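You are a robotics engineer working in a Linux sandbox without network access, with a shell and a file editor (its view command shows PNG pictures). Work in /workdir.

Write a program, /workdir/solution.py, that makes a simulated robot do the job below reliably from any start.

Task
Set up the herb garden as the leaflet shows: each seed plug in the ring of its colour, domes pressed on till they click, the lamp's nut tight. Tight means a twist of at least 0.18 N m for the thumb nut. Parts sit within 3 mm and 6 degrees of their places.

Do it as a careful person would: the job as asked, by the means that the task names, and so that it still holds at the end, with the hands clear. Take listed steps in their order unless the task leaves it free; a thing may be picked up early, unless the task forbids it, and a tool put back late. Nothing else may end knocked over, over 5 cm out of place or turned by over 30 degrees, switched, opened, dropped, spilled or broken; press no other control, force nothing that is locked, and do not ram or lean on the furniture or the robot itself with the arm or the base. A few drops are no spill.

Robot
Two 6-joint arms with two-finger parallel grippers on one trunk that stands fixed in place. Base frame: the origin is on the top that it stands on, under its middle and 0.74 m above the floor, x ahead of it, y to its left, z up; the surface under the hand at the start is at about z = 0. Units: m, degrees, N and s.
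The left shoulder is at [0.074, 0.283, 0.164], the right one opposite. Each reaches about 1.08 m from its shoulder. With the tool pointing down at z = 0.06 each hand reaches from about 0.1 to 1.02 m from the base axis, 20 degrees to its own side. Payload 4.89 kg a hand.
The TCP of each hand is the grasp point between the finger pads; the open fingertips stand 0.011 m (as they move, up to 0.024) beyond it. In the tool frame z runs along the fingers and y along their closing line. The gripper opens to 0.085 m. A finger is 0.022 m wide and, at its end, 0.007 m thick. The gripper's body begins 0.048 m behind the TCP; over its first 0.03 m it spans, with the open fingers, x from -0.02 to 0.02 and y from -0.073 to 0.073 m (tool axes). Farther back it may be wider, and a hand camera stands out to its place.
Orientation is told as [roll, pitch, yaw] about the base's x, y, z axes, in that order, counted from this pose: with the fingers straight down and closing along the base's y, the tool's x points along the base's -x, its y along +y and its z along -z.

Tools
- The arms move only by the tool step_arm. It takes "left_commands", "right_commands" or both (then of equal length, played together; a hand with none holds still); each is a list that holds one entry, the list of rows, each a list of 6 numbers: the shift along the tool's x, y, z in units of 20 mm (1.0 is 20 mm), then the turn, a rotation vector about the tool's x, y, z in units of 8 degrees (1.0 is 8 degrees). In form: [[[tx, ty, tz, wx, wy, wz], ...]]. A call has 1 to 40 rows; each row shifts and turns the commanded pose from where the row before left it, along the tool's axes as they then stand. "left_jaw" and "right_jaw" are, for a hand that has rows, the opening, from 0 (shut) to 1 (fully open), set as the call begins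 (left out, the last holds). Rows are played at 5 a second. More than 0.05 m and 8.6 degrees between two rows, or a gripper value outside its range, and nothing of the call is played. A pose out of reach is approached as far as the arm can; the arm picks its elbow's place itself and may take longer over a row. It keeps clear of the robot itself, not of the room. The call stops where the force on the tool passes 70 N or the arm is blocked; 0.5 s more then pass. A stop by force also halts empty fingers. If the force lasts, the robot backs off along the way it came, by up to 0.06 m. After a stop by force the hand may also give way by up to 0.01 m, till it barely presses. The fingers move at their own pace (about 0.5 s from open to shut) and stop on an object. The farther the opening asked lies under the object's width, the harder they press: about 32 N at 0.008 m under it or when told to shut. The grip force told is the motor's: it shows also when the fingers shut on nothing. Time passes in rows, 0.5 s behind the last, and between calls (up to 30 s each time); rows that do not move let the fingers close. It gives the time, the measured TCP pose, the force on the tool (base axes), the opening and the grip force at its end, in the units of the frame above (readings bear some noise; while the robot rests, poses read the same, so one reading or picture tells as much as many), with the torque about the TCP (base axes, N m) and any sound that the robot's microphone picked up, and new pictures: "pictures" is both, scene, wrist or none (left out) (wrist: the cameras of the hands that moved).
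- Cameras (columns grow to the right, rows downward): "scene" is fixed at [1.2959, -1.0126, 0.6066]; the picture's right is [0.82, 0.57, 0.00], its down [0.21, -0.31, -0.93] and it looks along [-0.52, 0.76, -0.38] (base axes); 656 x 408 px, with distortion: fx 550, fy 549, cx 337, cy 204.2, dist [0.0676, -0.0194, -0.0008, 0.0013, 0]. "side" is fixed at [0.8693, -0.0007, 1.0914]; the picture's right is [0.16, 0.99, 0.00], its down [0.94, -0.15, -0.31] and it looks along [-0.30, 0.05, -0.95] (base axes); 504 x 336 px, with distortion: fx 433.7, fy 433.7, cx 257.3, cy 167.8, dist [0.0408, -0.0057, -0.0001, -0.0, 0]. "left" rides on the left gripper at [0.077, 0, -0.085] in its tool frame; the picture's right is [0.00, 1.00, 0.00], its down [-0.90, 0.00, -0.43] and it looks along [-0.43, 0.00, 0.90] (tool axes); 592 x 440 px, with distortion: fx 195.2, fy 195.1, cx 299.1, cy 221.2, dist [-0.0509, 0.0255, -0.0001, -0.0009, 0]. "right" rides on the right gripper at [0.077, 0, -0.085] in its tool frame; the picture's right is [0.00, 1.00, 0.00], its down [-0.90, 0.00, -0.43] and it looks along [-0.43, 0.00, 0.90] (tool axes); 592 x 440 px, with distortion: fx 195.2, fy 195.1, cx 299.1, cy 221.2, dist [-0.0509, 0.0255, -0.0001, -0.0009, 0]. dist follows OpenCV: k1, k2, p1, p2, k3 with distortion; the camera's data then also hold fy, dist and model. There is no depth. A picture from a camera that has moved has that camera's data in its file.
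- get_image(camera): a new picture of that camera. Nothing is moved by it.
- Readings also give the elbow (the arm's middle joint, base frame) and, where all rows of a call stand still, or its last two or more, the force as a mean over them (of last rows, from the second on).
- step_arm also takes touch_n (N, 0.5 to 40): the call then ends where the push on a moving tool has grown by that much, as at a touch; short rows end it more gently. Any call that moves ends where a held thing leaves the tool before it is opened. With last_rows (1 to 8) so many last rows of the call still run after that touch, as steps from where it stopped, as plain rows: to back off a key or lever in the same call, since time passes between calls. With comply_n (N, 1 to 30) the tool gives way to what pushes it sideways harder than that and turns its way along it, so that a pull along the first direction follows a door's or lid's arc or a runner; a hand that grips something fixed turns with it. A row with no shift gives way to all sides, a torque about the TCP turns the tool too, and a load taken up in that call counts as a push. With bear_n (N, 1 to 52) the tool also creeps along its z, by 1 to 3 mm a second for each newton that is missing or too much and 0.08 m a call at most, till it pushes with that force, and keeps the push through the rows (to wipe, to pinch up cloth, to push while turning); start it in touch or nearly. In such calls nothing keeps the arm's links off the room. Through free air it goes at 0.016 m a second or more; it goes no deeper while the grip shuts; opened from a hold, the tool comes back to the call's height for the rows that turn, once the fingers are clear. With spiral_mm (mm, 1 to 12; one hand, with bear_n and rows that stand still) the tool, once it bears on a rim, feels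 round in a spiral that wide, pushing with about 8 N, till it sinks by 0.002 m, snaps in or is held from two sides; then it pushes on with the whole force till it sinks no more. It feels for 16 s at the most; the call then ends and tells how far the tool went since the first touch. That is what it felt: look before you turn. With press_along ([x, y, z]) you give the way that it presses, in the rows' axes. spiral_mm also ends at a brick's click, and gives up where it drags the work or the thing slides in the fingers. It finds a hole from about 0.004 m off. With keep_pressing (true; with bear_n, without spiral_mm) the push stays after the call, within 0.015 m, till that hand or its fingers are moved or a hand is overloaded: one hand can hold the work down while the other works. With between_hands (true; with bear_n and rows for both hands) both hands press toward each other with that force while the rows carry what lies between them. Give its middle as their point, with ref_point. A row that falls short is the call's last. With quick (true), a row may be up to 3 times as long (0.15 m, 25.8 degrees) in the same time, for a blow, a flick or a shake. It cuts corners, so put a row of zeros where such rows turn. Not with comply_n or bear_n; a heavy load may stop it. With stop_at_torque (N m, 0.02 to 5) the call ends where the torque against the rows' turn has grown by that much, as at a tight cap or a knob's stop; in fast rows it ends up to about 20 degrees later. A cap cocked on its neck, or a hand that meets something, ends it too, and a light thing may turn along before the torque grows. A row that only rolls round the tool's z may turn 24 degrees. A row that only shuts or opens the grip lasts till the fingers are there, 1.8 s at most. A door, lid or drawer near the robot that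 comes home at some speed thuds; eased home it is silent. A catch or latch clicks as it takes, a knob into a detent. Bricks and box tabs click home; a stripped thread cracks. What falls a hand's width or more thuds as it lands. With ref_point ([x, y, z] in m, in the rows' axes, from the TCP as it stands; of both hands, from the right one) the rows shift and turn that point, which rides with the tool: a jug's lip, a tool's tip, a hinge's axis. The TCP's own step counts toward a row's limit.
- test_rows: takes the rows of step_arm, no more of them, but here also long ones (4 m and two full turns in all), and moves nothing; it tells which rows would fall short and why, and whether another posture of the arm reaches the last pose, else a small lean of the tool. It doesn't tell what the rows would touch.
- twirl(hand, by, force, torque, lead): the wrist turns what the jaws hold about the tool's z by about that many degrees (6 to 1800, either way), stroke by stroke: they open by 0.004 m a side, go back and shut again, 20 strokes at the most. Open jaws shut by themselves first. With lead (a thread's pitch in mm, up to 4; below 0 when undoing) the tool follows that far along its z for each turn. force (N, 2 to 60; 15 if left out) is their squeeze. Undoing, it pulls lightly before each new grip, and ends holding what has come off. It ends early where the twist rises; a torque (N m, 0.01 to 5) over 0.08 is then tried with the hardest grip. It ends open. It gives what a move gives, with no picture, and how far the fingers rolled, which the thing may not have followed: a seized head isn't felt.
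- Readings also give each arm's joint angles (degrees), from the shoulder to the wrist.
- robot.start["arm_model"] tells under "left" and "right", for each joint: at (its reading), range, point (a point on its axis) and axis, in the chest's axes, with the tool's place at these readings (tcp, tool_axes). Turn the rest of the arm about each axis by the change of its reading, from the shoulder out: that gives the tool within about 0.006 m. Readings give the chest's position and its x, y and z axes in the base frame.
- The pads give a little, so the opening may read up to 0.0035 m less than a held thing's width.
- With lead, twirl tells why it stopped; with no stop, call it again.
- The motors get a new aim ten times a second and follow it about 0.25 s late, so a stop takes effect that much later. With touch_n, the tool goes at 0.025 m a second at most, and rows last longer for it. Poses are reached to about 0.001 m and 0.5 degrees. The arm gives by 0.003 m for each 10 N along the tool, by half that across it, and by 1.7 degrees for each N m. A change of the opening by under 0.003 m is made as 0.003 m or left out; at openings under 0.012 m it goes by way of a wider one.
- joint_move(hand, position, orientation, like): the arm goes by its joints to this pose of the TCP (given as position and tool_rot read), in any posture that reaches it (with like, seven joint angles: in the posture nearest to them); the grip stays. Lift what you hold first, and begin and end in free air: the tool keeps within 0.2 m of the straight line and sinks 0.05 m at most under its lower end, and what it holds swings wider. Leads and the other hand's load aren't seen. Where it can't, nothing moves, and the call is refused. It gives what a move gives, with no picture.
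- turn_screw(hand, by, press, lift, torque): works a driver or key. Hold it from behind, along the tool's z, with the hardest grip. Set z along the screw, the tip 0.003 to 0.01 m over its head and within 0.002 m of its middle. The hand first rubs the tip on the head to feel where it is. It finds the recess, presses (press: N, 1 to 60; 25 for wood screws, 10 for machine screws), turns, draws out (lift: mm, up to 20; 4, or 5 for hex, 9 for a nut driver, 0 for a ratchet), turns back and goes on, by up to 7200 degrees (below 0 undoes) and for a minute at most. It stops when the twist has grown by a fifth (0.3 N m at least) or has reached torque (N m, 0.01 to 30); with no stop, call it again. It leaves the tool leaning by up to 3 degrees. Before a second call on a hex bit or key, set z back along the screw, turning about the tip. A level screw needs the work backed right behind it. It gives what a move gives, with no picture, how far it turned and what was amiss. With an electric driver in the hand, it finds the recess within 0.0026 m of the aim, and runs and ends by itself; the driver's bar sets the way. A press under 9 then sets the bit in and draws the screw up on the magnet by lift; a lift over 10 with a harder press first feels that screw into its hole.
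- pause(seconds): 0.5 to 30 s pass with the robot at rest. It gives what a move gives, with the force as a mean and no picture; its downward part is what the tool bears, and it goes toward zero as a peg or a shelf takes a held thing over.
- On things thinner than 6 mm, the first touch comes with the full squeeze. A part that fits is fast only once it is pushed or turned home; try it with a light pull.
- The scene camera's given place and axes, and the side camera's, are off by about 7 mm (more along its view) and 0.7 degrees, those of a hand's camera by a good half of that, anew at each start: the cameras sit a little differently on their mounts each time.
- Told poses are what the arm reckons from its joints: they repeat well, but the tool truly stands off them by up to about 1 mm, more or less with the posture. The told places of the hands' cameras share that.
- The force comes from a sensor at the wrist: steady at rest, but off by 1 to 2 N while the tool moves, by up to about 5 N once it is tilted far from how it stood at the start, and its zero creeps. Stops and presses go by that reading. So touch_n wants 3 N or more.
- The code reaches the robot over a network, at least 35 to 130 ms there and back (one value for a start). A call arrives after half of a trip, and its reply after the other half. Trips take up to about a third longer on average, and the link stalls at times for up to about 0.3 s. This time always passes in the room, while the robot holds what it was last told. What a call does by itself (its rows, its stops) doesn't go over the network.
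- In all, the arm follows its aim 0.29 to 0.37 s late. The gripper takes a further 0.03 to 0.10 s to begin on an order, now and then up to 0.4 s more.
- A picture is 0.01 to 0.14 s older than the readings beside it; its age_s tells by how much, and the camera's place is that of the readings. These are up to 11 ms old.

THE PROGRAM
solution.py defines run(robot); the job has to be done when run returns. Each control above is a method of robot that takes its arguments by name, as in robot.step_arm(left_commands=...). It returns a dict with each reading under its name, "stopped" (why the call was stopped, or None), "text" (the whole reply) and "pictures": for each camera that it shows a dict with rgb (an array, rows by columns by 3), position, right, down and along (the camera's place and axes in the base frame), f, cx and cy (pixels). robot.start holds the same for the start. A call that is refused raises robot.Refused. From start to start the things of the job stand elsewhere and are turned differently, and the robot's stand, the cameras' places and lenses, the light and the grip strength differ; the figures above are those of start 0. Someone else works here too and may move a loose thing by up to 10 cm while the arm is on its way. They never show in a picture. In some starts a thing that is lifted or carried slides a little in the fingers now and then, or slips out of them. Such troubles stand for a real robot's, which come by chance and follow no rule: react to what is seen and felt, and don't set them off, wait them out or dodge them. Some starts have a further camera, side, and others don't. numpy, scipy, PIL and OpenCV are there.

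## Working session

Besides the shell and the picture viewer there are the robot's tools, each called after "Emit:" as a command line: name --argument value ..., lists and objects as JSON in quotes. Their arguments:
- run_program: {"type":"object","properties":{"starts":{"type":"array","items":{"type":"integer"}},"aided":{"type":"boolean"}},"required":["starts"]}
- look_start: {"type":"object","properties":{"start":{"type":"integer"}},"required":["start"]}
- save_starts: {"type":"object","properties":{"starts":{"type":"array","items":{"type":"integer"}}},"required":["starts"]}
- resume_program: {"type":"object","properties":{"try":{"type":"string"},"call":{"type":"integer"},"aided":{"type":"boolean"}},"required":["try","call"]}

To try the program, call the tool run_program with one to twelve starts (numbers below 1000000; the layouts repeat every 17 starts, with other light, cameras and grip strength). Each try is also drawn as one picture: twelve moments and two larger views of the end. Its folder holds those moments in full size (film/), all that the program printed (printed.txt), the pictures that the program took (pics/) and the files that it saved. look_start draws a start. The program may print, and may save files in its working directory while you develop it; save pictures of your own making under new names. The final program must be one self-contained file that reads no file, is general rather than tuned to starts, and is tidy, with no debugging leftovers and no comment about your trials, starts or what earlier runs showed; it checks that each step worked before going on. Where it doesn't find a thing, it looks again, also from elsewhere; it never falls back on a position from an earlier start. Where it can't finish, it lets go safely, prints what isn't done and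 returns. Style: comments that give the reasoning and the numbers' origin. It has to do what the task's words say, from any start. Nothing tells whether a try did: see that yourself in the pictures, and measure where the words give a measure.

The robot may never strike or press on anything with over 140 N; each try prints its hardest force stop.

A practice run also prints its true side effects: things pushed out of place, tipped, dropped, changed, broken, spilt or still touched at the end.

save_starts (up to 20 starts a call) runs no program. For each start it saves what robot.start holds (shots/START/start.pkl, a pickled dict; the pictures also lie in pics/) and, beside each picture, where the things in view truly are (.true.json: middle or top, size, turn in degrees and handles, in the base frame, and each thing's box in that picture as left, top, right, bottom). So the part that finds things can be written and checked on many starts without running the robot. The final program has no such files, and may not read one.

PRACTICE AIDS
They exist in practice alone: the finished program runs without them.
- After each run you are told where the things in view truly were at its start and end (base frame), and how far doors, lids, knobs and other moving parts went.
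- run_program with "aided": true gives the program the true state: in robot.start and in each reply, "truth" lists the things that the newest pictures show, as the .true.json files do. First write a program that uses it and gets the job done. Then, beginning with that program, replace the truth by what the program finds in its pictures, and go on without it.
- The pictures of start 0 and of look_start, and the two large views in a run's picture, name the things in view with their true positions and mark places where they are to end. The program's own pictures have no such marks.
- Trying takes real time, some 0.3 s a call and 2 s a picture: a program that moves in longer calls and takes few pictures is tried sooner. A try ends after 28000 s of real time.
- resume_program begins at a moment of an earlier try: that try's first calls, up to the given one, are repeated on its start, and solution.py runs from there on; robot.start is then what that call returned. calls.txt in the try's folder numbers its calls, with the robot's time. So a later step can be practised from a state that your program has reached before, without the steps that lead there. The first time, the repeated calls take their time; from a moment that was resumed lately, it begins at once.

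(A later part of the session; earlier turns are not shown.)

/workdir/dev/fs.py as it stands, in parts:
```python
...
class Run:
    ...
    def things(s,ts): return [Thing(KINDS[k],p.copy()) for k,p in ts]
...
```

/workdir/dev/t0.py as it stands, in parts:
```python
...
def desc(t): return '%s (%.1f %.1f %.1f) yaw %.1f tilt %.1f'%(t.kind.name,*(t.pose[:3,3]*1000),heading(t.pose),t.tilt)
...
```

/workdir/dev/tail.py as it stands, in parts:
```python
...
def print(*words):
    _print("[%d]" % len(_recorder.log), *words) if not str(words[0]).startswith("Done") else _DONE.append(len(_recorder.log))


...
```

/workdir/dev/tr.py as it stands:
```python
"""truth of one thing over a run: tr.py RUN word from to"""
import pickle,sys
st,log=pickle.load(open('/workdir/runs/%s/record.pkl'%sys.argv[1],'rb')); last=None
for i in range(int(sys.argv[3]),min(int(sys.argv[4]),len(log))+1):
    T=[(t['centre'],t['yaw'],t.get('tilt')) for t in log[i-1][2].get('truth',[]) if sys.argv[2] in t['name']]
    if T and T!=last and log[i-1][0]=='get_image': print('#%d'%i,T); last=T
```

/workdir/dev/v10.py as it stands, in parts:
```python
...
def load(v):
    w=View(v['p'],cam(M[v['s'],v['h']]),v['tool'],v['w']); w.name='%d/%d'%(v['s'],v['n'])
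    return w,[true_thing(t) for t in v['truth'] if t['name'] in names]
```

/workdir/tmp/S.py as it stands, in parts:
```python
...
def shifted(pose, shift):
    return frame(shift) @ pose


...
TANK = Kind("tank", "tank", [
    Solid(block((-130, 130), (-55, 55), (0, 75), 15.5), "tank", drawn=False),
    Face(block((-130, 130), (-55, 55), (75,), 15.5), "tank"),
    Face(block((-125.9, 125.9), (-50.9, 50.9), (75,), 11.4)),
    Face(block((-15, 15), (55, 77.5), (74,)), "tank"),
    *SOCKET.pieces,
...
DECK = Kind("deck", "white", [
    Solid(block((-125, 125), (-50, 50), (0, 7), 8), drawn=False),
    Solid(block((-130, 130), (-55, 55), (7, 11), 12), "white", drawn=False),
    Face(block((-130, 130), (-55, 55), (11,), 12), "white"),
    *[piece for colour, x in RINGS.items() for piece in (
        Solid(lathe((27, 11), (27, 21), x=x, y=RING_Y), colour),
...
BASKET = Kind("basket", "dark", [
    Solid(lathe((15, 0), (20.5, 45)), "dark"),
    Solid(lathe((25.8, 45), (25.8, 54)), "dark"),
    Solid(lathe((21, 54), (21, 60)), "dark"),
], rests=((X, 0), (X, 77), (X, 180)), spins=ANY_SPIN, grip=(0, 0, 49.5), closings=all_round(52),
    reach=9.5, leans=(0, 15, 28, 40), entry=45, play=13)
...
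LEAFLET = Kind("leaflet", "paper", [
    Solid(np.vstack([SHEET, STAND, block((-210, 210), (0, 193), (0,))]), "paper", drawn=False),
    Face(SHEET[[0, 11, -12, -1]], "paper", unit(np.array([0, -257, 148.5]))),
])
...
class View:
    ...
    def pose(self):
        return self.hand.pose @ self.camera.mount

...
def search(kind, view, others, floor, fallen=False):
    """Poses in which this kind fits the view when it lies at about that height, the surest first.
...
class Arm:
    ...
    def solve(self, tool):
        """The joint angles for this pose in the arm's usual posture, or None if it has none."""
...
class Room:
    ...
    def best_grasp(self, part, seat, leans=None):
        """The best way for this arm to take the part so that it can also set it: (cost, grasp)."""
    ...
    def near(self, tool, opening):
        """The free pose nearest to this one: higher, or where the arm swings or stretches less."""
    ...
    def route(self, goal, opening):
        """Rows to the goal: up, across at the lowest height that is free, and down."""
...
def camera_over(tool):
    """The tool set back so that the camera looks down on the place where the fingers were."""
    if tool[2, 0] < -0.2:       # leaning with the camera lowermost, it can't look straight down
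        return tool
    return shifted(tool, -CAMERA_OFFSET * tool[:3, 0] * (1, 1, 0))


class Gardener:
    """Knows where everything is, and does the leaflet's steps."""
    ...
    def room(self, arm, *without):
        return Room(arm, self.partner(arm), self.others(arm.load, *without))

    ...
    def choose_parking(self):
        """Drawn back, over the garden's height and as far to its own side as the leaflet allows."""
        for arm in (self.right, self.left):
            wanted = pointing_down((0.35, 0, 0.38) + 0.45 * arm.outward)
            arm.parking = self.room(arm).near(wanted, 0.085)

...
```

```bash
cd /workdir/dev; python3 - <<'E'
import pickle,numpy as np
st,log=pickle.load(open('/workdir/runs/020_start1006/record.pkl','rb'))
for i in (98,99,100,101):
    print('---',i); print(log[i-1][2]['text'])
E
python3 tr.py 020_start1006 deck 90 106; python3 tr.py 020_start1006 basket 92 106;  python3 tr.py 020_start1006 tank 90 106; ls /workdir/runs/020_start1006 /workdir/runs/020_start1006/film; cat /workdir/runs/020_start1006/printed.txt
```

```text
--- 98
t: 255.8
left_position: [0.3504, 0.4503, 0.3798]
left_tool_rot: [0.2, 0.1, -0.1]
left_ft_force: [-0.1, -0.1, -0.1]
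left_moment: [0.05, -0.01, 0.0]
left_width: 0.0851
left_finger_force: 0.1
left_joint angles: [-33.1, -31.3, 0.0, 107.3, 76.1, 90.2, -33.2]
left_elbow: [-0.1211, 0.294, 0.5268]
right_position: [0.5163, -0.2009, 0.1092]
right_tool_rot: [0.4, -1.3, 14.2]
right_ft_force: [-0.2, -0.8, 0.3]
right_moment: [0.07, -0.08, -0.03]
right_width: 0.0521
right_finger_force: 42.4
right_joint angles: [10.0, 9.2, 0.0, 117.6, 128.0, 89.5, -4.2]
right_elbow: [0.126, -0.401, 0.5842]
right joints allow a turn about the tool's z of: [180.0, -170.0]
chest position: [-0.0, -0.0, 0.1639]
chest axes: [[1.0, 0.0, 0.0], [0.0, 1.0, 0.0], [0.0, 0.0, 1.0]]
stopped in row 23 (right hand): the force on the tool changed by as much as was asked; the commanded pose now lies on the row's line, as far along as the tool got
--- 99
t: 257.2
left_position: [0.3504, 0.4503, 0.3799]
left_tool_rot: [0.2, 0.1, -0.1]
left_ft_force: [0.2, -0.2, 0.1]
left_mean force: [0.11, -0.13, 0.07]
left_moment: [0.05, 0.04, 0.01]
left_width: 0.0851
left_finger_force: 0.0
left_joint angles: [-33.1, -31.3, 0.0, 107.3, 76.1, 90.2, -33.2]
left_elbow: [-0.1211, 0.294, 0.5268]
right_position: [0.5164, -0.2009, 0.1091]
right_tool_rot: [0.5, -1.3, 14.2]
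right_ft_force: [-2.4, -1.2, 7.3]
right_mean force: [-1.77, -1.04, 5.96]
right_moment: [0.11, 0.0, -0.04]
right_width: 0.0521
right_finger_force: 42.9
right_joint angles: [10.0, 9.2, 0.0, 117.5, 128.0, 89.4, -4.3]
right_elbow: [0.126, -0.401, 0.5842]
right joints allow a turn about the tool's z of: [180.0, -170.0]
chest position: [-0.0, -0.0, 0.1639]
chest axes: [[1.0, 0.0, 0.0001], [0.0, 1.0, 0.0], [-0.0001, 0.0, 1.0]]
--- 100
t: 258.4
left_position: [0.3503, 0.4502, 0.3798]
left_tool_rot: [0.2, 0.1, -0.1]
left_ft_force: [0.0, -0.1, 0.2]
left_mean force: [0.38, -0.32, 0.04]
left_moment: [0.02, 0.0, 0.01]
left_width: 0.0851
left_finger_force: 0.0
left_joint angles: [-33.1, -31.3, 0.0, 107.3, 76.1, 90.2, -33.2]
left_elbow: [-0.1211, 0.294, 0.5268]
right_position: [0.5181, -0.201, 0.1095]
right_tool_rot: [0.2, -1.8, 14.3]
right_ft_force: [-0.8, -0.4, -0.2]
right_mean force: [-4.38, 0.63, 52.38]
right_moment: [0.08, -0.12, -0.02]
right_width: 0.0624
right_finger_force: 0.2
right_joint angles: [10.1, 9.2, 0.0, 117.6, 128.6, 89.6, -4.3]
right_elbow: [0.126, -0.401, 0.5842]
right joints allow a turn about the tool's z of: [180.0, -170.0]
chest position: [-0.0, -0.0, 0.1639]
chest axes: [[1.0, 0.0, 0.0], [0.0, 1.0, 0.0], [0.0, 0.0, 1.0]]
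stops so far: 1, the hardest at 174 N
stopped in row 1 (right hand): the force on the tool passed its limit at 174 N (the readings are from after the stop); the commanded pose is now the measured one
--- 101
t: 260.3
left_position: [0.3504, 0.4503, 0.3798]
left_tool_rot: [0.2, 0.1, -0.1]
left_ft_force: [0.2, -0.1, 0.3]
left_moment: [0.04, 0.03, 0.01]
left_width: 0.0851
left_finger_force: 0.0
left_joint angles: [-33.0, -31.3, 0.0, 107.3, 76.1, 90.2, -33.2]
left_elbow: [-0.1211, 0.294, 0.5268]
right_position: [0.516, -0.201, 0.1537]
right_tool_rot: [0.2, 0.2, 14.3]
right_ft_force: [0.1, -0.1, -0.6]
right_moment: [0.04, 0.0, -0.01]
right_width: 0.0624
right_finger_force: 0.1
right_joint angles: [10.2, 6.2, 0.0, 112.9, 118.9, 89.8, -4.1]
right_elbow: [0.104, -0.4051, 0.587]
right joints allow a turn about the tool's z of: [180.0, -170.0]
chest position: [-0.0, -0.0, 0.1639]
chest axes: [[1.0, 0.0, 0.0], [0.0, 1.0, 0.0], [0.0, 0.0, 1.0]]
stops so far: 1, the hardest at 174 N
#94 [([0.524, -0.121, 0.079], 89.0, 0)]
#102 [([0.528, -0.123, 0.086], 86.0, 0)]
#94 [([0.535, -0.517, 0.035], 92.0, 0), ([0.511, -0.422, 0.027], 78.0, 78), ([0.591, -0.181, 0.145], 105.0, 0)]
#96 [([0.535, -0.517, 0.035], 92.0, 0), ([0.511, -0.422, 0.027], 78.0, 78), ([0.517, -0.201, 0.125], 105.0, 1)]
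#102 [([0.535, -0.517, 0.035], 92.0, 0), ([0.511, -0.422, 0.027], 78.0, 78), ([0.515, -0.202, 0.081], 108.0, 0)]
#94 [([0.512, -0.121, 0.038], 90.0, 0)]
#102 [([0.526, -0.136, 0.038], 94.0, 0)]
/workdir/runs/020_start1006:
calls.txt
film
film.png
fits.pkl
pics
printed.txt
record.pkl
solution.py

/workdir/runs/020_start1006/film:
00_0s.png
01_21s.png
02_57s.png
03_79s.png
04_103s.png
05_135s.png
06_163s.png
07_211s.png
08_256s.png
09_314s.png
10_389s.png
11_445s.png
[77] test drop of the basket 0.06 -30
[80] The green basket has to be tried again: the basket is not in the fingers.
[110] The green basket has to be tried again: the green basket is not to be seen in its seat.
[148] The purple basket has to be tried again: the tank is not to be seen.
[155] The purple basket has to be tried again: the left arm finds no free way.
[164] The orange basket has to be tried again: the left arm finds no free way.
[164] The orange basket has to be tried again: the left arm finds no free way.
[164] The orange basket has to be tried again: the left arm finds no free way.
[164] The orange basket has to be tried again: the left arm finds no free way.
[164] The orange basket has to be tried again: the left arm finds no free way.
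[164] Gave up: the orange basket could not be fitted.
[177] Not done: orange basket, green plug, purple plug, orange plug, green dome, purple dome, orange dome, post, lamp, thumb nut.
[177] calls 177 cpu 60 wall 587
[177] steps ended at [66, 116, 163]
```

```bash
cd /workdir/dev; cat > rel.py <<'E'
"""forces at all releases: rel.py PREFIX..."""
import sys,glob,pickle,re,numpy as np
for pre in sys.argv[1:]:
  for d in sorted(glob.glob('/workdir/runs/%s*/record.pkl'%pre)):
    st,log=pickle.load(open(d,'rb')); out=[]
    for i,(nm,args,r,*_) in enumerate(log):
        if nm!='step_arm' or 'refused' in r or i==0: continue
        h='left' if 'left_commands' in args else 'right'
        rows=np.array(args[h+'_commands'][0]); j=args.get(h+'_jaw')
        prev=[l for l in log[:i] if l[0]!='get_image' and 'refused' not in l[2]][-1]
        if j and len(rows)==3 and abs(rows).max()<1e-6 and prev[2][h+'_finger_force']>5:
            m=re.search(h+r'_mean force: (\[.*\])',r['text']); mf=eval(m.group(1)) if m else [0,0,0]
            out.append('%d:w%.0f g%.0f pre%.0f mean%.0f/%.0f%s'%(i+1,prev[2][h+'_width']*1000,prev[2][h+'_finger_force'],prev[2][h+'_ft_force'][2],mf[2],np.hypot(*mf[:2]),' STOP' if r['stopped'] else ''))
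    print(d.split('/')[-2],' | '.join(o for o in out if ':w5' in o or 'STOP' in o))
E
python3 rel.py 017 018 019 020; grep -h "hardest" /workdir/runs/0*/calls.txt 2>/dev/null | sort | uniq -c | head
```

```text
020_start1000 57:w54 g38 pre-1 mean-0/1 | 79:w54 g37 pre4 mean1/0 | 96:w51 g38 pre8 mean1/1 | 116:w52 g38 pre8 mean1/1 | 143:w52 g38 pre7 mean1/1
020_start1001 62:w54 g32 pre5 mean1/1 | 74:w52 g32 pre-1 mean-1/2 | 96:w50 g32 pre8 mean1/0 | 114:w51 g32 pre7 mean1/0 | 131:w50 g32 pre6 mean-0/1
020_start1002 66:w54 g36 pre6 mean1/0 | 78:w50 g35 pre-0 mean-0/0 | 101:w51 g35 pre8 mean0/0 | 118:w52 g36 pre7 mean0/0 | 135:w52 g35 pre7 mean0/0
020_start1003 63:w54 g40 pre6 mean-1/1 | 82:w50 g40 pre7 mean-0/0 | 101:w52 g40 pre6 mean-1/1 | 118:w50 g40 pre4 mean-0/0
020_start1004 66:w52 g40 pre4 mean0/1 | 83:w50 g39 pre7 mean0/0 | 100:w52 g39 pre7 mean0/0 | 118:w51 g39 pre5 mean0/0 | 354:w50 g38 pre46 mean-0/1
020_start1005 51:w52 g32 pre8 mean-0/1 | 68:w52 g33 pre6 mean1/1 | 87:w52 g33 pre5 mean0/0 | 104:w52 g33 pre6 mean1/0
020_start1006 64:w54 g43 pre3 mean-0/0 | 78:w50 g43 pre-0 mean0/1 | 100:w52 g43 pre7 mean52/4 STOP | 136:w50 g43 pre5 mean1/0
020_start1007 45:w52 g30 pre-2 mean-1/0 | 69:w52 g30 pre5 mean1/0 | 86:w52 g30 pre7 mean-0/1 | 103:w52 g30 pre7 mean0/1 | 122:w51 g30 pre6 mean0/0
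020_start1008 64:w54 g36 pre2 mean1/0 | 81:w50 g35 pre5 mean0/0 | 98:w50 g36 pre8 mean1/0 | 115:w52 g36 pre5 mean1/0
020_start17 66:w54 g33 pre4 mean-0/1 | 83:w50 g33 pre5 mean0/0 | 102:w51 g32 pre5 mean0/0 | 119:w50 g32 pre7 mean0/0
020_start23 64:w52 g37 pre7 mean2/1 | 81:w50 g36 pre7 mean1/1 | 100:w50 g36 pre7 mean0/0 | 119:w52 g37 pre5 mean0/1
020_start24 66:w54 g36 pre4 mean1/0 | 85:w51 g36 pre5 mean0/0 | 103:w52 g36 pre5 mean1/0 | 120:w52 g35 pre7 mean0/0
```

```bash
cd /workdir; ls runs/020_start1006/pics | tail -22; ls runs | sed 's/_start.*//' | sort | uniq -c
```

```text
178_right.json
178_right.png
180_right.json
180_right.png
182_right.json
182_right.png
185_right.json
185_right.png
187_right.json
187_right.png
190_right.json
190_right.png
193_right.json
193_right.png
195_right.json
195_right.png
197_right.json
197_right.png
201_right.json
201_right.png
212_right.json
212_right.png
      1 002
      1 003
      1 004
      1 005
      1 006
      1 007
      1 008
      3 009
     12 010
      4 011
      3 012
      8 013
     12 014
     12 015
     12 020
```

```bash
cd /workdir/dev; python3 rel.py 010 011 012 013 014 015 | sed 's/ mean/ m/g; s/ pre/ p/g' | cut -c1-220; python3 - <<'E'
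import pickle,glob,re
for d in sorted(glob.glob('/workdir/runs/0*/record.pkl')):
    st,log=pickle.load(open(d,'rb'))
    for i,l in enumerate(log):
        s=l[2].get('stopped') or ''
        if 'passed its limit' in s or 'blocked' in s: print(d.split('/')[-2],i+1,s[:110])
E
```

```text
010_start1 
010_start10 
010_start11 
010_start12 
010_start2 
010_start3 
010_start4 
010_start5 
010_start6 
010_start7 
010_start8 
010_start9 
011_start1 55:w52 g33 p0 m1/0 | 75:w51 g34 p1 m0/0 | 95:w52 g34 p1 m1/1 | 115:w52 g33 p2 m1/0
011_start2 59:w54 g31 p-1 m0/0 | 79:w50 g31 p1 m1/0 | 115:w50 g31 p1 m0/1 | 135:w52 g31 p2 m1/0
011_start4 55:w52 g36 p-1 m0/0 | 75:w51 g36 p1 m1/1 | 95:w50 g36 p0 m-0/0 | 115:w51 g35 p1 m0/0
011_start6 55:w52 g39 p-1 m-0/0 | 75:w50 g40 p0 m-0/0 | 95:w51 g36 p0 m-0/0 | 115:w52 g40 p1 m1/1
012_start12 
012_start13 
012_start3 
013_start0 64:w54 g32 p3 m-0/0 | 84:w50 g31 p6 m0/1 | 101:w52 g32 p6 m1/1 | 118:w50 g30 p7 m0/1
013_start1 63:w52 g34 p6 m0/1 | 82:w51 g34 p5 m1/0 | 100:w51 g34 p6 m1/0 | 119:w52 g33 p6 m1/0
013_start12 74:w52 g30 p7 m1/0 | 93:w52 g30 p6 m1/1 | 110:w50 g28 p6 m1/1 | 129:w52 g30 p6 m0/2
013_start13 65:w54 g38 p5 m0/0 | 82:w50 g38 p6 m0/0 | 99:w50 g38 p5 m0/0 | 116:w52 g38 p7 m0/1
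013_start2 50:w52 g30 p6 m1/1 | 75:w50 g31 p5 m0/0 | 92:w50 g30 p5 m0/0 | 110:w52 g31 p7 m0/1
013_start3 64:w54 g37 p6 m0/1 | 81:w51 g37 p6 m0/1 | 98:w50 g36 p8 m0/1 | 119:w51 g36 p7 m0/1
013_start4 52:w52 g36 p6 m1/0 | 71:w51 g35 p6 m-0/1 | 88:w52 g36 p5 m1/0 | 106:w50 g33 p5 m0/0
013_start5 63:w54 g35 p3 m0/1 | 82:w50 g35 p6 m1/1 | 99:w52 g35 p5 m1/1 | 116:w52 g35 p5 m1/1
014_start10 
014_start11 66:w52 g41 p4 m0/0 | 83:w51 g41 p5 m1/0 | 100:w52 g41 p5 m1/0 | 117:w52 g40 p6 m1/0
014_start14 78:w54 g31 p6 m0/2 | 95:w50 g30 p7 m0/1 | 112:w52 g32 p6 m-0/0 | 129:w50 g29 p5 m1/1
014_start15 62:w54 g36 p5 m-0/1 | 82:w51 g36 p6 m-0/1 | 99:w52 g36 p7 m1/0 | 117:w51 g36 p6 m-1/1
014_start16 69:w54 g37 p7 m1/1 | 86:w50 g37 p6 m1/0 | 104:w52 g37 p6 m1/1 | 122:w52 g37 p6 m1/1
014_start19 50:w52 g33 p5 m-0/0 | 68:w52 g33 p8 m0/0 | 85:w52 g33 p5 m0/0 | 106:w52 g33 p4 m0/0
014_start20 62:w54 g38 p6 m1/0 | 79:w51 g37 p6 m1/0 | 96:w50 g37 p6 m1/0 | 113:w50 g37 p5 m1/0
014_start29 74:w54 g37 p3 m1/0 | 91:w51 g38 p6 m1/1 | 111:w52 g38 p6 m1/0 | 130:w52 g38 p5 m0/0
014_start6 64:w52 g39 p7 m-0/0 | 81:w50 g40 p6 m-0/0 | 98:w51 g40 p7 m0/0 | 115:w51 g38 p7 m-1/0
014_start7 63:w54 g36 p3 m0/0 | 80:w51 g37 p5 m1/0 | 97:w52 g36 p6 m0/0 | 115:w52 g37 p5 m1/0
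014_start8 68:w52 g34 p4 m0/0 | 86:w52 g35 p7 m1/1 | 103:w51 g34 p7 m0/0 | 121:w52 g34 p6 m1/0
014_start9 63:w54 g36 p3 m-0/1 | 80:w50 g36 p7 m-0/1 | 98:w52 g36 p7 m0/1 | 167:w50 g34 p1 m0/1 | 188:w51 g36 p8 m-0/1
015_start17 64:w54 g33 p2 m0/0 | 81:w50 g33 p8 m0/0 | 98:w52 g33 p8 m0/0 | 118:w50 g33 p7 m0/0
015_start18 63:w52 g31 p8 m1/1 | 80:w51 g32 p5 m1/1 | 99:w52 g32 p5 m0/1 | 118:w51 g32 p8 m1/1
015_start21 83:w52 g42 p10 m1/1 | 102:w51 g42 p5 m1/1 | 120:w51 g43 p8 m0/0 | 139:w51 g43 p7 m-0/1
015_start22 63:w54 g34 p3 m0/1 | 90:w51 g35 p5 m0/1 | 107:w52 g34 p8 m0/1 | 124:w50 g34 p5 m0/1
015_start23 64:w52 g37 p4 m1/0 | 81:w50 g37 p5 m1/0 | 98:w52 g37 p7 m0/1 | 115:w52 g36 p8 m0/0
015_start24 89:w54 g36 p3 m1/0 | 106:w51 g36 p5 m1/0 | 139:w52 g36 p6 m1/1 | 156:w52 g36 p7 m1/1
015_start25 64:w52 g37 p3 m1/0 | 81:w50 g38 p7 m0/0 | 98:w50 g38 p8 m1/0 | 116:w52 g38 p5 m1/0
015_start26 70:w54 g35 p3 m1/0 | 87:w52 g36 p7 m1/0 | 104:w52 g36 p6 m1/0 | 121:w52 g36 p5 m0/0
015_start27 61:w54 g39 p4 m0/0 | 79:w50 g38 p6 m1/0 | 96:w52 g39 p5 m0/1 | 113:w52 g38 p8 m1/1
015_start28 66:w52 g40 p6 m1/0 | 84:w50 g40 p7 m1/0 | 101:w52 g40 p7 m0/1 | 122:w50 g40 p5 m1/1
015_start30 65:w54 g37 p5 m1/0 | 84:w50 g38 p5 m1/1 | 105:w50 g38 p5 m0/0 | 122:w51 g38 p5 m1/1
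015_start31 63:w54 g34 p4 m0/1 | 80:w50 g34 p6 m-0/1 | 97:w52 g34 p6 m-0/1 | 115:w52 g35 p6 m-0/1
020_start1006 100 stopped in row 1 (right hand): the force on the tool passed its limit at 174 N (the readings are from after th
```

```bash
cd /workdir; cat dev/fs.py | head -60; grep -n "right" runs/020_start1006/calls.txt | sed -n 1,3p; sed -n 94,104p runs/020_start1006/calls.txt
```

```text
"""the stored fits of a run.  fs.py RUN [from to] [show ids] [scale]"""
from rp import *
KINDS={k.name:k for k in (TANK,LEAFLET,SOCKET,*KIT)}
class Run:
    def __init__(s,run):
        s.R=Replay(run); s.fits=pickle.load(open(s.R.dir+'/fits.pkl','rb')); s.cache={}
    def view(s,spec):
        n,tool,op,mount=spec
        if n not in s.cache:
            p=list(s.R.log[n-1][2]['pictures'].values())[0]; c=cam(); c.mount=mount
            v=View(dict(p,rgb=cv2.imread(s.R.files[n])[:,:,::-1].copy()),c,tool,op); v.n=n; s.cache[n]=v
            if len(s.cache)>40: s.cache.pop(next(iter(s.cache)))
        return s.cache[n]
    def things(s,ts): return [Thing(KINDS[k],p.copy()) for k,p in ts]
    def truth(s,n): return s.R.log[n-1][2].get('truth',[])
    def line(s,i):
        f=s.fits[i]; t=s.things(f['after'])[0]; b=s.things(f['before'])[0]
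        return 'fit[%d] %s v%s %.2f %s moved %s%s'%(i,f['who'],[v[0] for v in f['views']],f['sure'],desc(t),np.round((t.middle-b.middle)*1000,1).tolist(),vs_truth(t,s.truth(f['views'][-1][0])))
    def show(s,ids,scale=2,crop=True,path='../tmp/a.png'):
        sheet([overlay(s.view(v),s.things(s.fits[i]['after']),s.things(s.fits[i]['others']),scale=scale,crop=crop,text='%d v%d %.2f'%(i,v[0],s.fits[i]['sure'])) for i in ids for v in s.fits[i]['views']],path,1800)
if __name__=='__main__':
    r=Run(sys.argv[1]); a,b=int(sys.argv[2]),int(sys.argv[3])
    for n in range(a,min(b,len(r.R.log))+1):
        if r.R.log[n-1][0]!='get_image':
            from lg import brief as br
            print(br(n,*r.R.log[n-1][:3]).replace(', ',',')[:200])
        F=[i for i,f in enumerate(r.fits) if f['n']==n]
        tr=[i for i in F if r.fits[i]['who']=='trial']
        keep=set(tr[:1]+sorted(tr,key=lambda i:-r.fits[i]['sure'])[:1])
        for i in F:
            f=r.fits[i]
            if (f['who']=='forget_moved' and f['sure']>.55) or (f['who']=='trial' and i not in keep): continue
            print('    ',r.line(i))
    if len(sys.argv)>4: r.show(list(map(int,sys.argv[4].split(','))),float(sys.argv[5]) if len(sys.argv)>5 else 2,crop=len(sys.argv)<=6)
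94 241.6 s get_image
95 246.4 s step_arm
96 246.5 s get_image
97 250.6 s step_arm
98 255.8 s step_arm
99 257.2 s step_arm
100 258.4 s step_arm
101 260.3 s step_arm
102 260.6 s get_image
103 262.8 s step_arm
104 262.9 s get_image
```

```bash
cd /workdir/dev; python3 fs.py 020_start1006 146 166 | cut -c1-190
```

```text
     fit[307] find_garden v[146] 0.50 tank (528.9 -122.1 0.0) yaw 85.7 tilt 0.0 moved [0.5, 0.9, 0.0] err [-8.4, 14.8, -0.5] true yaw 94 tilt 0
#147 t362 r r34  p[530.1,-198.4,299.3] [0.2,0.2,-80.1] F[0.1,0.1,-0.4] w61.3 g0  
     fit[308] find_garden v[148] 0.44 tank (528.9 -123.0 0.0) yaw 85.6 tilt 0.0 moved [0.5, -0.1, 0.0] err [-8.4, 13.8, -0.5] true yaw 94 tilt 0
#149 t365 r r12 jaw=0.721 p[522.7,-122.4,153.6] [0.2,0.2,-80.1] F[0.5,-0.2,0.4] w61.3 g0  
     fit[309] sits v[150] 0.46 basket (522.7 -122.5 44.0) yaw 85.7 tilt 0.0 moved [0.3, -0.2, -0.0] err [0.7, 0.5, -7.0] true yaw 101 tilt 0
#151 t368 r r7 jaw=0.721 p[535.7,-198.8,153.6] [0.2,0.2,-80.1] F[0.1,0.3,-0.2] w61.3 g0  
     fit[310] sits v[152] 0.33 basket (521.7 -122.2 44.0) yaw 85.8 tilt 0.0 moved [-0.7, 0.2, -0.0] err [-0.3, 0.8, -7.0] true yaw 101 tilt 0
#153 t373 r r21 jaw=0.721 p[598.7,-109.0,154.0] [0.1,0.1,9.8] F[0.2,-0.3,-0.2] w61.3 g0  
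     fit[311] sits v[154] 0.32 basket (522.8 -122.6 44.0) yaw 85.8 tilt 0.0 moved [0.5, -0.2, -0.0] err [0.8, 0.4, -7.0] true yaw 101 tilt 0
#155 t380 r r28  p[349.2,-450.5,379.0] [0.0,0.0,0.2] F[0.2,0.7,-0.4] w61.3 g0  
#156 t386 r r26 jaw=0.721 p[522.8,-122.5,154.2] [0.0,0.0,0.2] F[0.2,-0.1,0.3] w61.3 g0  
     fit[312] sits v[157] 0.11 basket (525.8 -122.6 44.0) yaw 85.7 tilt 0.1 moved [3.4, -0.2, -0.0] err [3.8, 0.4, -7.0] true yaw 101 tilt 0
#158 t389 r r7 jaw=0.721 p[600.0,-122.1,154.4] [0.0,0.0,0.2] F[-0.6,0.4,-0.1] w61.3 g0  
     fit[313] sits v[159] 0.31 basket (523.2 -122.5 44.0) yaw 85.8 tilt 0.0 moved [0.8, -0.1, -0.0] err [1.2, 0.5, -7.0] true yaw 101 tilt 0
#160 t394 r r21 jaw=0.721 p[522.4,-45.5,153.7] [-0.4,0.0,90.0] F[0.3,-0.1,-0.4] w61.3 g0  
     fit[314] sits v[161] 0.51 basket (521.3 -124.2 44.0) yaw 85.8 tilt 0.1 moved [-1.1, -1.9, -0.0] err [-0.7, -1.3, -7.0] true yaw 101 tilt 0
#162 t396 r r7 jaw=0.721 p[521.6,-124.3,154.4] [0.0,0.1,90.0] F[0.5,0.1,-0.7] w61.3 g0  
     fit[315] sits v[163] 0.65 basket (521.0 -121.1 44.0) yaw 85.7 tilt 0.1 moved [-0.3, 3.2, 0.0] err [-1.0, 1.9, -7.0] true yaw 101 tilt 0
#164 t404 r r29  p[349.9,-450.0,379.6] [0.0,-0.1,0.2] F[0.3,0.5,-0.6] w61.3 g0  
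#165 t413 r r22  p[400.4,-180.5,420.2] [0.0,0.1,89.8] F[0.3,-0.4,-0.6] w61.3 g0  
     fit[316] find_leaflet v[166] 0.75 leaflet (347.2 16.5 0.0) yaw 89.8 tilt 0.0 moved [-2.9, 1.3, 0.0] err [-1.3, -0.2, -1.0] true yaw 90 tilt 0
```

```bash
cd /workdir/dev; cat rp.py; cat tail.py; cat dry.py
```

```text
"""Replay a recorded try offline.  python3 rp.py RUN [-v] ; module use: replay(RUN, hook)"""
from t0 import *
import os, traceback
names={'herb tank':TANK,'planting deck':DECK,'lamp post':POST,'grow lamp':LAMP,'net basket':BASKET,'basil seed plug':PLUGS['green'],'chive seed plug':PLUGS['purple'],'catnip seed plug':PLUGS['orange'],'clear dome':DOME,'thumb nut':NUT,'herb garden leaflet':LEAFLET}
class End(BaseException): pass
class Replay:
    class Refused(Exception): pass
    def __init__(s,run,upto=None):
        s.dir='/workdir/runs/'+run; s.start,s.log=pickle.load(open(s.dir+'/record.pkl','rb')); s.n=0; s.upto=upto or len(s.log); s.truth=s.start.get('truth',[]); s.verbose=False
        files=[f for f in sorted(glob.glob(s.dir+'/pics/*.png'),key=lambda f:int(os.path.basename(f).split('_')[0])) if not os.path.basename(f).startswith('000')]; s.files=dict(zip([i+1 for i,l in enumerate(s.log) if l[2].get('pictures')],files))
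    def __getattr__(s,name):
        def call(**a):
            if s.n>=s.upto: raise End('end of record')
            if name=='get_image':
                while s.log[s.n][0]!='get_image' and s.n<s.upto-1: s.n+=1; s.catch_up()
            elif s.log[s.n][0]=='get_image' and s.n: # an extra move that the record lacks
                k=s.n
                while s.log[k][0]=='get_image': k-=1
                return s.log[k][2]
            nm,args,r,_=s.log[s.n]; s.n+=1
            if 'refused' in r: raise s.Refused(r['refused'])
            r=dict(r); r['pictures']={c:dict(p,rgb=cv2.imread(s.files[s.n])[:,:,::-1].copy()) for c,p in r['pictures'].items()}
            if r.get('truth'): s.truth=r['truth']
            if s.verbose and nm!='get_image': print('   ',brief(s.n,nm,args,r))
            return r
        return call
    def catch_up(s):
        r=s.log[s.n-1][2]
        for a in s.arms:
            if a.side+'_position' in r: a.read(r)
def brief(n,nm,args,r):
    h='left' if 'left_commands' in args or args.get('hand')=='left' else 'right'
    return '#%d t=%.0f %s %s rows %d %s -> p %s rot %s F %s w %.1f g %.0f %s %s'%(n,r['t'],nm[:5],h[0],len(args.get(h+'_commands',[[]])[0]),{k:(round(v,3) if isinstance(v,float) else v) for k,v in args.items() if 'commands' not in k and k!='press_along'},np.round(np.array(r[h+'_position'])*1000,1).tolist(),r[h+'_tool_rot'],r[h+'_ft_force'],r[h+'_width']*1000,r[h+'_finger_force'],(r['stopped'] or '')[:75],[l for l in r['text'].split('\n') if l.startswith(('heard','fingers rolled')) or 'leant' in l] or '')
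def vs_truth(t,truth):
    c=[x for x in truth if names.get(x['name']) is t.kind]
    if not c: return ''
    lo,hi=t.points.min(0),t.points.max(0); x=min(c,key=lambda x:np.linalg.norm(np.array(x['centre'])-t.middle))
    return ' err %s true yaw %.0f tilt %s'%(np.round((t.middle-x['centre'])*1000,1).tolist(),x['yaw'],x.get('tilt',''))
FITS=[]
def replay(run,upto=None,verbose=True,quiet_search=True):
    R=Replay(run,upto); R.verbose=verbose; fit0,search0,look0,init0=S.fit,S.search,S.Arm.look,S.Arm.__init__; depth=[0]; R.arms=[]; R.views={}
    def fit(things,views,others,doubt,*a,**k):
        before=[replace(t) for t in things]; sure=fit0(things,views,others,doubt,*a,**k)
        if not depth[0]:
            who=sys._getframe(1).f_code.co_name
            FITS.append(dict(who=who,n=R.n,before=before,after=[replace(t) for t in things],views=list(views),others=[replace(t) for t in others],doubt=doubt,a=a,k=k,sure=sure,truth=R.truth))
            if verbose and (who!='forget_moved' or sure<.55): print('  fit[%d] %s v%s %.2f %s moved %s%s%s'%(len(FITS)-1,who,[v.n for v in views],sure,desc(things[0]),np.round((things[0].middle-before[0].middle)*1000,1).tolist(),vs_truth(things[0],R.truth),' mount %s'%mdesc(k['camera']) if k.get('camera') else ''))
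        return sure
    def search(kind,view,*a,**k):
        depth[0]+=1; res=search0(kind,view,*a,**k); depth[0]-=1
        if verbose and res: print('  search v%d'%view.n,[desc(t) for t in res[:4]])
        return res
    def look(self): v=look0(self); v.n=R.n; v.opening_=self.opening; R.views[R.n]=v; return v
    def init(self,*a): init0(self,*a); R.arms.append(self)
    S.fit,S.search,S.Arm.look,S.Arm.__init__=fit,search,look,init
    g0=S.Gardener.__init__
    def ginit(self,r): g0(self,r); R.g=self
    S.Gardener.__init__=ginit
    try: S.run(R)
    except End as e: print(e)
    except Exception: traceback.print_exc()
    S.fit,S.search,S.Arm.look,S.Arm.__init__,S.Gardener.__init__=fit0,search0,look0,init0,g0
    return R
def show(ids,scale=2,crop=True,path='../tmp/a.png',width=1800):
    sheet([overlay(v,FITS[i]['after'],FITS[i]['others'],scale=scale,crop=crop,text='%d v%d %.2f'%(i,v.n,FITS[i]['sure'])) for i in ids for v in FITS[i]['views']],path,width)
if __name__=='__main__':
    R=replay(sys.argv[1],int(sys.argv[2]) if len(sys.argv)>2 and sys.argv[2]!='0' else None)
    if len(sys.argv)>3: show(list(map(int,sys.argv[3].split(','))),scale=float(sys.argv[4]) if len(sys.argv)>4 else 2,crop=len(sys.argv)<=5)


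# ---- development only: record the replies
import pickle as _pickle, traceback as _traceback, time as _time
_run = run


class _Recorder:
    def __init__(self, robot):
        self._robot, self.start, self.Refused, self.log = robot, robot.start, robot.Refused, []

    def __getattr__(self, name):
        def call(**arguments):
            cpu = _time.process_time()
            try:
                reply = getattr(self._robot, name)(**arguments)
            except self.Refused as refusal:
                self.log.append((name, arguments, {"refused": str(refusal)}, cpu))
                raise
            kept = dict(reply)
            kept["pictures"] = {c: {k: v for k, v in p.items() if k != "rgb"}
                                for c, p in (reply.get("pictures") or {}).items()}
            self.log.append((name, arguments, kept, cpu))
            extra = [l for l in reply["text"].split("\n") if l.startswith("heard") or "leant" in l]
            if extra and extra != ["heard: snap"]:
                print("   #", len(self.log), extra)
            return reply
        return call


_FITS, _fit, _look = [], fit, Arm.look


def fit(things, views, others, doubt, *a, **k):
    import sys
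    who, T = sys._getframe(1).f_code.co_name, lambda ts: [(t.kind.name, t.pose) for t in ts]
    before = T(things)
    sure = _fit(things, views, others, doubt, *a, **k)
    if who != "search":
        _FITS.append(dict(who=who, n=len(_recorder.log), before=before, after=T(things), others=T(others), doubt=doubt, a=a,
                          sure=sure, views=[(v.n, v.hand.pose, v.opening_, v.camera.mount) for v in views]))
    return sure


def _tagged(self):
    view = _look(self)
    view.n, view.opening_ = len(_recorder.log), self.opening
    return view


Arm.look = _tagged
_print = print


def print(*words):
    _print("[%d]" % len(_recorder.log), *words) if not str(words[0]).startswith("Done") else _DONE.append(len(_recorder.log))


_DONE = []


def run(robot):
    global _recorder
    recorder = _recorder = _Recorder(robot)
    began = _time.time()
    try:
        _run(recorder)
    except Exception:
        print(_traceback.format_exc())
    finally:
        print("calls", len(recorder.log), "cpu %.0f wall %.0f" % (_time.process_time(), _time.time() - began))
        print("steps ended at", _DONE)
        _pickle.dump(_FITS, open("fits.pkl", "wb"))
        _pickle.dump((dict(robot.start), recorder.log), open("record.pkl", "wb"))
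"""kinematic dry run with ideal vision: dry.py seeds"""
from p1 import *
import traceback,collections
def dry(seed,verbose=False):
    s=seed%17; rng=np.random.default_rng(seed)
    robot=types.SimpleNamespace(start=pickle.load(open(f'../shots/{s}/start.pkl','rb')),Refused=KeyError)
    W=world(s); leaf=W[-1]; tank=[t for t in W if t.kind is TANK][0]; parts=[t for t in W[:-1] if t is not tank]
    moved=None
    if seed>=17:
        for _ in range(200):
            t=tank if rng.random()<.5 else parts[rng.integers(len(parts))]
            a=rng.uniform(0,6.28); d=rng.uniform(.03,.1)*np.array([np.cos(a),np.sin(a),0]); n=Thing(t.kind,shifted(t.pose,d))
            if all(gap(n,o,.05)>(.04 if t is tank else .012) for o in W if o is not t): t.pose=n.pose; moved=(t.kind.name,d.round(2)[:2].tolist()); break
    notes=[]; g=Gardener(robot); rows=[0]; true_leaf=[leaf]
    def play(self,poses,opening=None,**o):
        if opening is not None: self.asked=opening; self.opening=max(opening,getattr(self,'w',0))
        for a,b in itertools.pairwise([self.aim,*poses]):
            st=relative(a,b)
            if np.linalg.norm(st[:3,3])>.05 or np.linalg.norm(turn_of(st))>8.6: notes.append('long row')
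        for p in poses[::2]:
            if self.solve(p) is None: notes.append('unreachable'); break
        rows[0]+=len(poses); self.tool=self.aim=poses[-1]; self.stopped=None
        if self.load: self.load.pose=self.tool@self.grasp
    import itertools
    S.Arm.play=play; S.Arm.look=lambda self: types.SimpleNamespace(load=self.load,tool=self.tool)
    def sink(self,lowest,force):
        self.play([shifted(self.aim,Z*(lowest+(.005 if self.load else .01)-self.aim[2,3])*k/10) for k in range(1,11)]); return True
    S.Arm.sink=sink
    def press(self,f): self.clicked=True
    S.Arm.press=press
    lg=S.Arm.__dict__.get('_lg') or S.Arm.let_go; S.Arm._lg=lg
    def let_go(self,o): self.w=0; lg(self,o)
    S.Arm.let_go=let_go
    S.fit=lambda *a,**k:1.; S.agreement=lambda things,*a: -np.abs(things[0].points-tank.points).max()
    def search(kind,view,*a):
        return [replace(t) for t in [true_leaf[0],tank] if t.kind is kind]
    S.search=search
    g.forget_moved=lambda v:[]; g.measure_load=lambda *a:None; g.follow_garden=lambda v:True; g.twirl=lambda *a:True
    seen=collections.Counter()
    def take_stock(views):
        for t in parts:
            if np.linalg.norm(t.middle[:2]-views[-1].tool[:2,3]-(-.03,0))<.25:
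                seen[t]+=1
                if seen[t]==2: g.loose.append(t)
    g.take_stock=take_stock
    def measure(part,views):
        for a in (g.left,g.right): a.w=0
        g._part=part; return 1
    g.measure=measure
    wait=S.Arm.__dict__.get('_w') or S.Arm.wait; S.Arm._w=wait
    def wait2(self,rows=2,**o):
        f=sys._getframe(1)
        if f.f_code.co_name=='take': self.w=f.f_locals['grasp'].width
        if f.f_code.co_name=='carry_leaflet': self.w=.003
        if f.f_code.co_name=='touch_top': self.w=0
        wait(self,rows,**o)
    S.Arm.wait=wait2
    cl=g.carry_leaflet
    def carry_leaflet(goal): cl(goal); true_leaf[0]=Thing(LEAFLET,goal)
    g.carry_leaflet=carry_leaflet
    S.print=lambda m: notes.append(m) if not m.startswith('Done') else None
    G=S.Gardener; S.Gardener=lambda r:g; t0=time.time()
    try: S.run(robot)
    except Exception: notes.append(traceback.format_exc())
    S.Gardener=G
    print(seed,moved,'rows',rows[0],'%.0fs'%(time.time()-t0),'LEAF' if g.leaflet_home is not None else '',dict(collections.Counter(notes)),flush=True)
if __name__=='__main__':
    for seed in eval(sys.argv[1]): dry(seed)
```

```bash
cd /workdir/dev; cat t0.py | head -30; cat > q15.py <<'E'
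from fs import *
r=Run('020_start1006'); f=r.fits[312]
robot=types.SimpleNamespace(start=r.R.start,Refused=KeyError)
g=Gardener(robot)
th=r.things(f['others'])
for t in th: print(desc(t))
g.fixed=[t for t in th if t.kind is LEAFLET]; g.choose_parking()
g.built={'tank':[t for t in th if t.kind is TANK][0],'deck':[t for t in th if t.kind is DECK][0]}
g.loose=[t for t in th if t not in g.fixed and t not in g.built.values()]
for a in (g.left,g.right): a.tool=a.aim=a.parking; print(a.side,a.parking[:3,3])
seat=g.seat(BASKET,g.built['deck'],(0,6,-24))
for part in [t for t in g.loose if t.kind is BASKET]:
    for arm in (g.right,g.left):
        c,gr=g.room(arm,part).best_grasp(part,seat); print(desc(part),arm.side,c)
        if gr:
            tool=part.pose@gr.hold
            try:
                goal=g.room(arm).near(camera_over(shifted(tool,.08*Z)),.062); print(goal[:3,3], arm.solve(goal))
                g.room(arm).route(goal,.062); print('route ok')
            except Mishap as e: print(e)
E
python3 q15.py
```

```text
import sys, json, time, pickle, numpy as np, cv2, glob, types
src=''.join(open(f).read() for f in sorted(glob.glob('/workdir/src/[0-9]_*.py')))
S=types.ModuleType('S'); sys.modules['S']=S; open('/workdir/tmp/S.py','w').write(src); exec(compile(src,'/workdir/tmp/S.py','exec'),S.__dict__)
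from S import *
from meas import sheet
def loadpic(path):
    j=json.load(open(path+'.json')); j['rgb']=cv2.imread(path+'.png')[:,:,::-1].copy()
    for k in('position','right','down','along'): j[k]=np.array(j[k])
    return j
_st=pickle.load(open('/workdir/shots/0/start.pkl','rb'))
def _told(p): return frame(p['position'],Rotation.from_matrix(np.c_[p['right'],p['down'],p['along']]).as_matrix())
_M={h:relative(frame(_st[h+'_position'],np.diag([-1.,1,-1])),_told(_st['pictures'][h])) for h in('left','right')}
_a=np.radians(25.5)
NOM=frame((.077,0,-.085),np.c_[(0,1,0),(-np.cos(_a),0,-np.sin(_a)),(-np.sin(_a),0,np.cos(_a))])
def cam(m=(0,)*6):
    c=Camera.__new__(Camera); c.told=NOM; c.mount=NOM@twist(np.r_[np.array(m[:3])*1e-3,np.radians(m[3:])],np.zeros(3)); return c
CAM0={'left':cam([4.4,2.1,-3.5,.05,0,-.24]),'right':cam([3.3,2.1,-7.7,-.09,-.6,-.24])}
def view0(path,w=0.085,camera=None):
    p=loadpic('/workdir/runs/'+path); h='left' if 'left' in path else 'right'
    v=View(p,camera or CAM0[h],_told(p)@np.linalg.inv(_M[h]),w); v.name=path; return v
def overlay(v,things,others=(),scale=2,crop=True,hand=False,text=''):
    P,pull,off,found=observe(things,v,others,2); col=found==1; u=v.project(P) if len(P) else np.empty((0,2)); H,W=v.lab.shape[:2]
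    x0,y0,x1,y1=0,0,W,H
    if crop and len(u): x0,y0=np.maximum(u.min(0)-14,0).astype(int); x1,y1=np.minimum(u.max(0)+14,[W,H]).astype(int)
    im=cv2.resize(v.picture['rgb'][y0:y1,x0:x1],None,fx=scale,fy=scale,interpolation=cv2.INTER_CUBIC)
    if hand:
        gx,gy=np.meshgrid(np.arange(x0,x1,4.),np.arange(y0,y1,4.)); pj=v.picture
        K=np.array([[pj['f'],0,pj['cx']],[0,pj['fy'],pj['cy']],[0,0,1]]); x=cv2.undistortPoints(np.c_[gx.ravel(),gy.ravel()].reshape(-1,1,2),K,np.array(pj['dist'],float)).reshape(-1,2)
        d,_=v.first_hit(carry(v.pose,np.c_[x,np.ones(len(x))]),v.hand.solids(),1.5e-3)
        for a,b in zip(gx.ravel()[np.isfinite(d)],gy.ravel()[np.isfinite(d)]): im[int((b-y0)*scale),int((a-x0)*scale)]=(0,255,255)
leaflet (347.1 17.2 0.0) yaw 89.8 tilt 0.0
dome (609.8 -515.3 5.2) yaw 3.3 tilt 0.2
dome (607.6 -425.6 5.1) yaw 2.9 tilt 0.1
dome (605.2 -336.0 5.3) yaw 2.6 tilt 0.2
lamp (415.3 213.0 4.7) yaw 88.4 tilt 0.6
post (543.5 96.4 22.0) yaw 178.2 tilt 91.0
green plug (618.9 242.1 4.0) yaw 1.0 tilt 0.6
purple plug (614.2 107.2 4.6) yaw 2.6 tilt 0.1
orange plug (616.7 173.9 4.4) yaw 1.1 tilt 0.4
nut (620.0 307.5 3.6) yaw -0.2 tilt 0.0
basket (539.2 -429.0 20.0) yaw -104.4 tilt 78.1
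tank (528.4 -123.0 0.0) yaw 85.8 tilt 0.0
deck (528.3 -122.8 68.0) yaw 85.5 tilt 0.2
basket (515.6 -200.5 44.1) yaw 85.8 tilt 0.1
left [0.35 0.45 0.38]
right [ 0.35 -0.45  0.38]
basket (539.2 -429.0 20.0) yaw -104.4 tilt 78.1 right inf
basket (539.2 -429.0 20.0) yaw -104.4 tilt 78.1 left 8.281404079420582
[ 0.42417734 -0.39944287  0.12121735] [  64.49939083   54.63272851   55.61265852  135.27566393  116.95338207 -136.05241548]
the left arm finds no free way
basket (515.6 -200.5 44.1) yaw 85.8 tilt 0.1 right 3.7668416163479472
[ 0.59120444 -0.18600552  0.18482838] [ 10.43798505  13.92953804  98.50522375 112.44414933  90.07227793  -0.29385335]
route ok
basket (515.6 -200.5 44.1) yaw 85.8 tilt 0.1 left 5.248075028091995
[ 0.54901494 -0.26972505  0.18482838] [ 45.54963724  53.752682    34.56273867  88.37731734  89.95357615 -18.71301   ]
route ok
```

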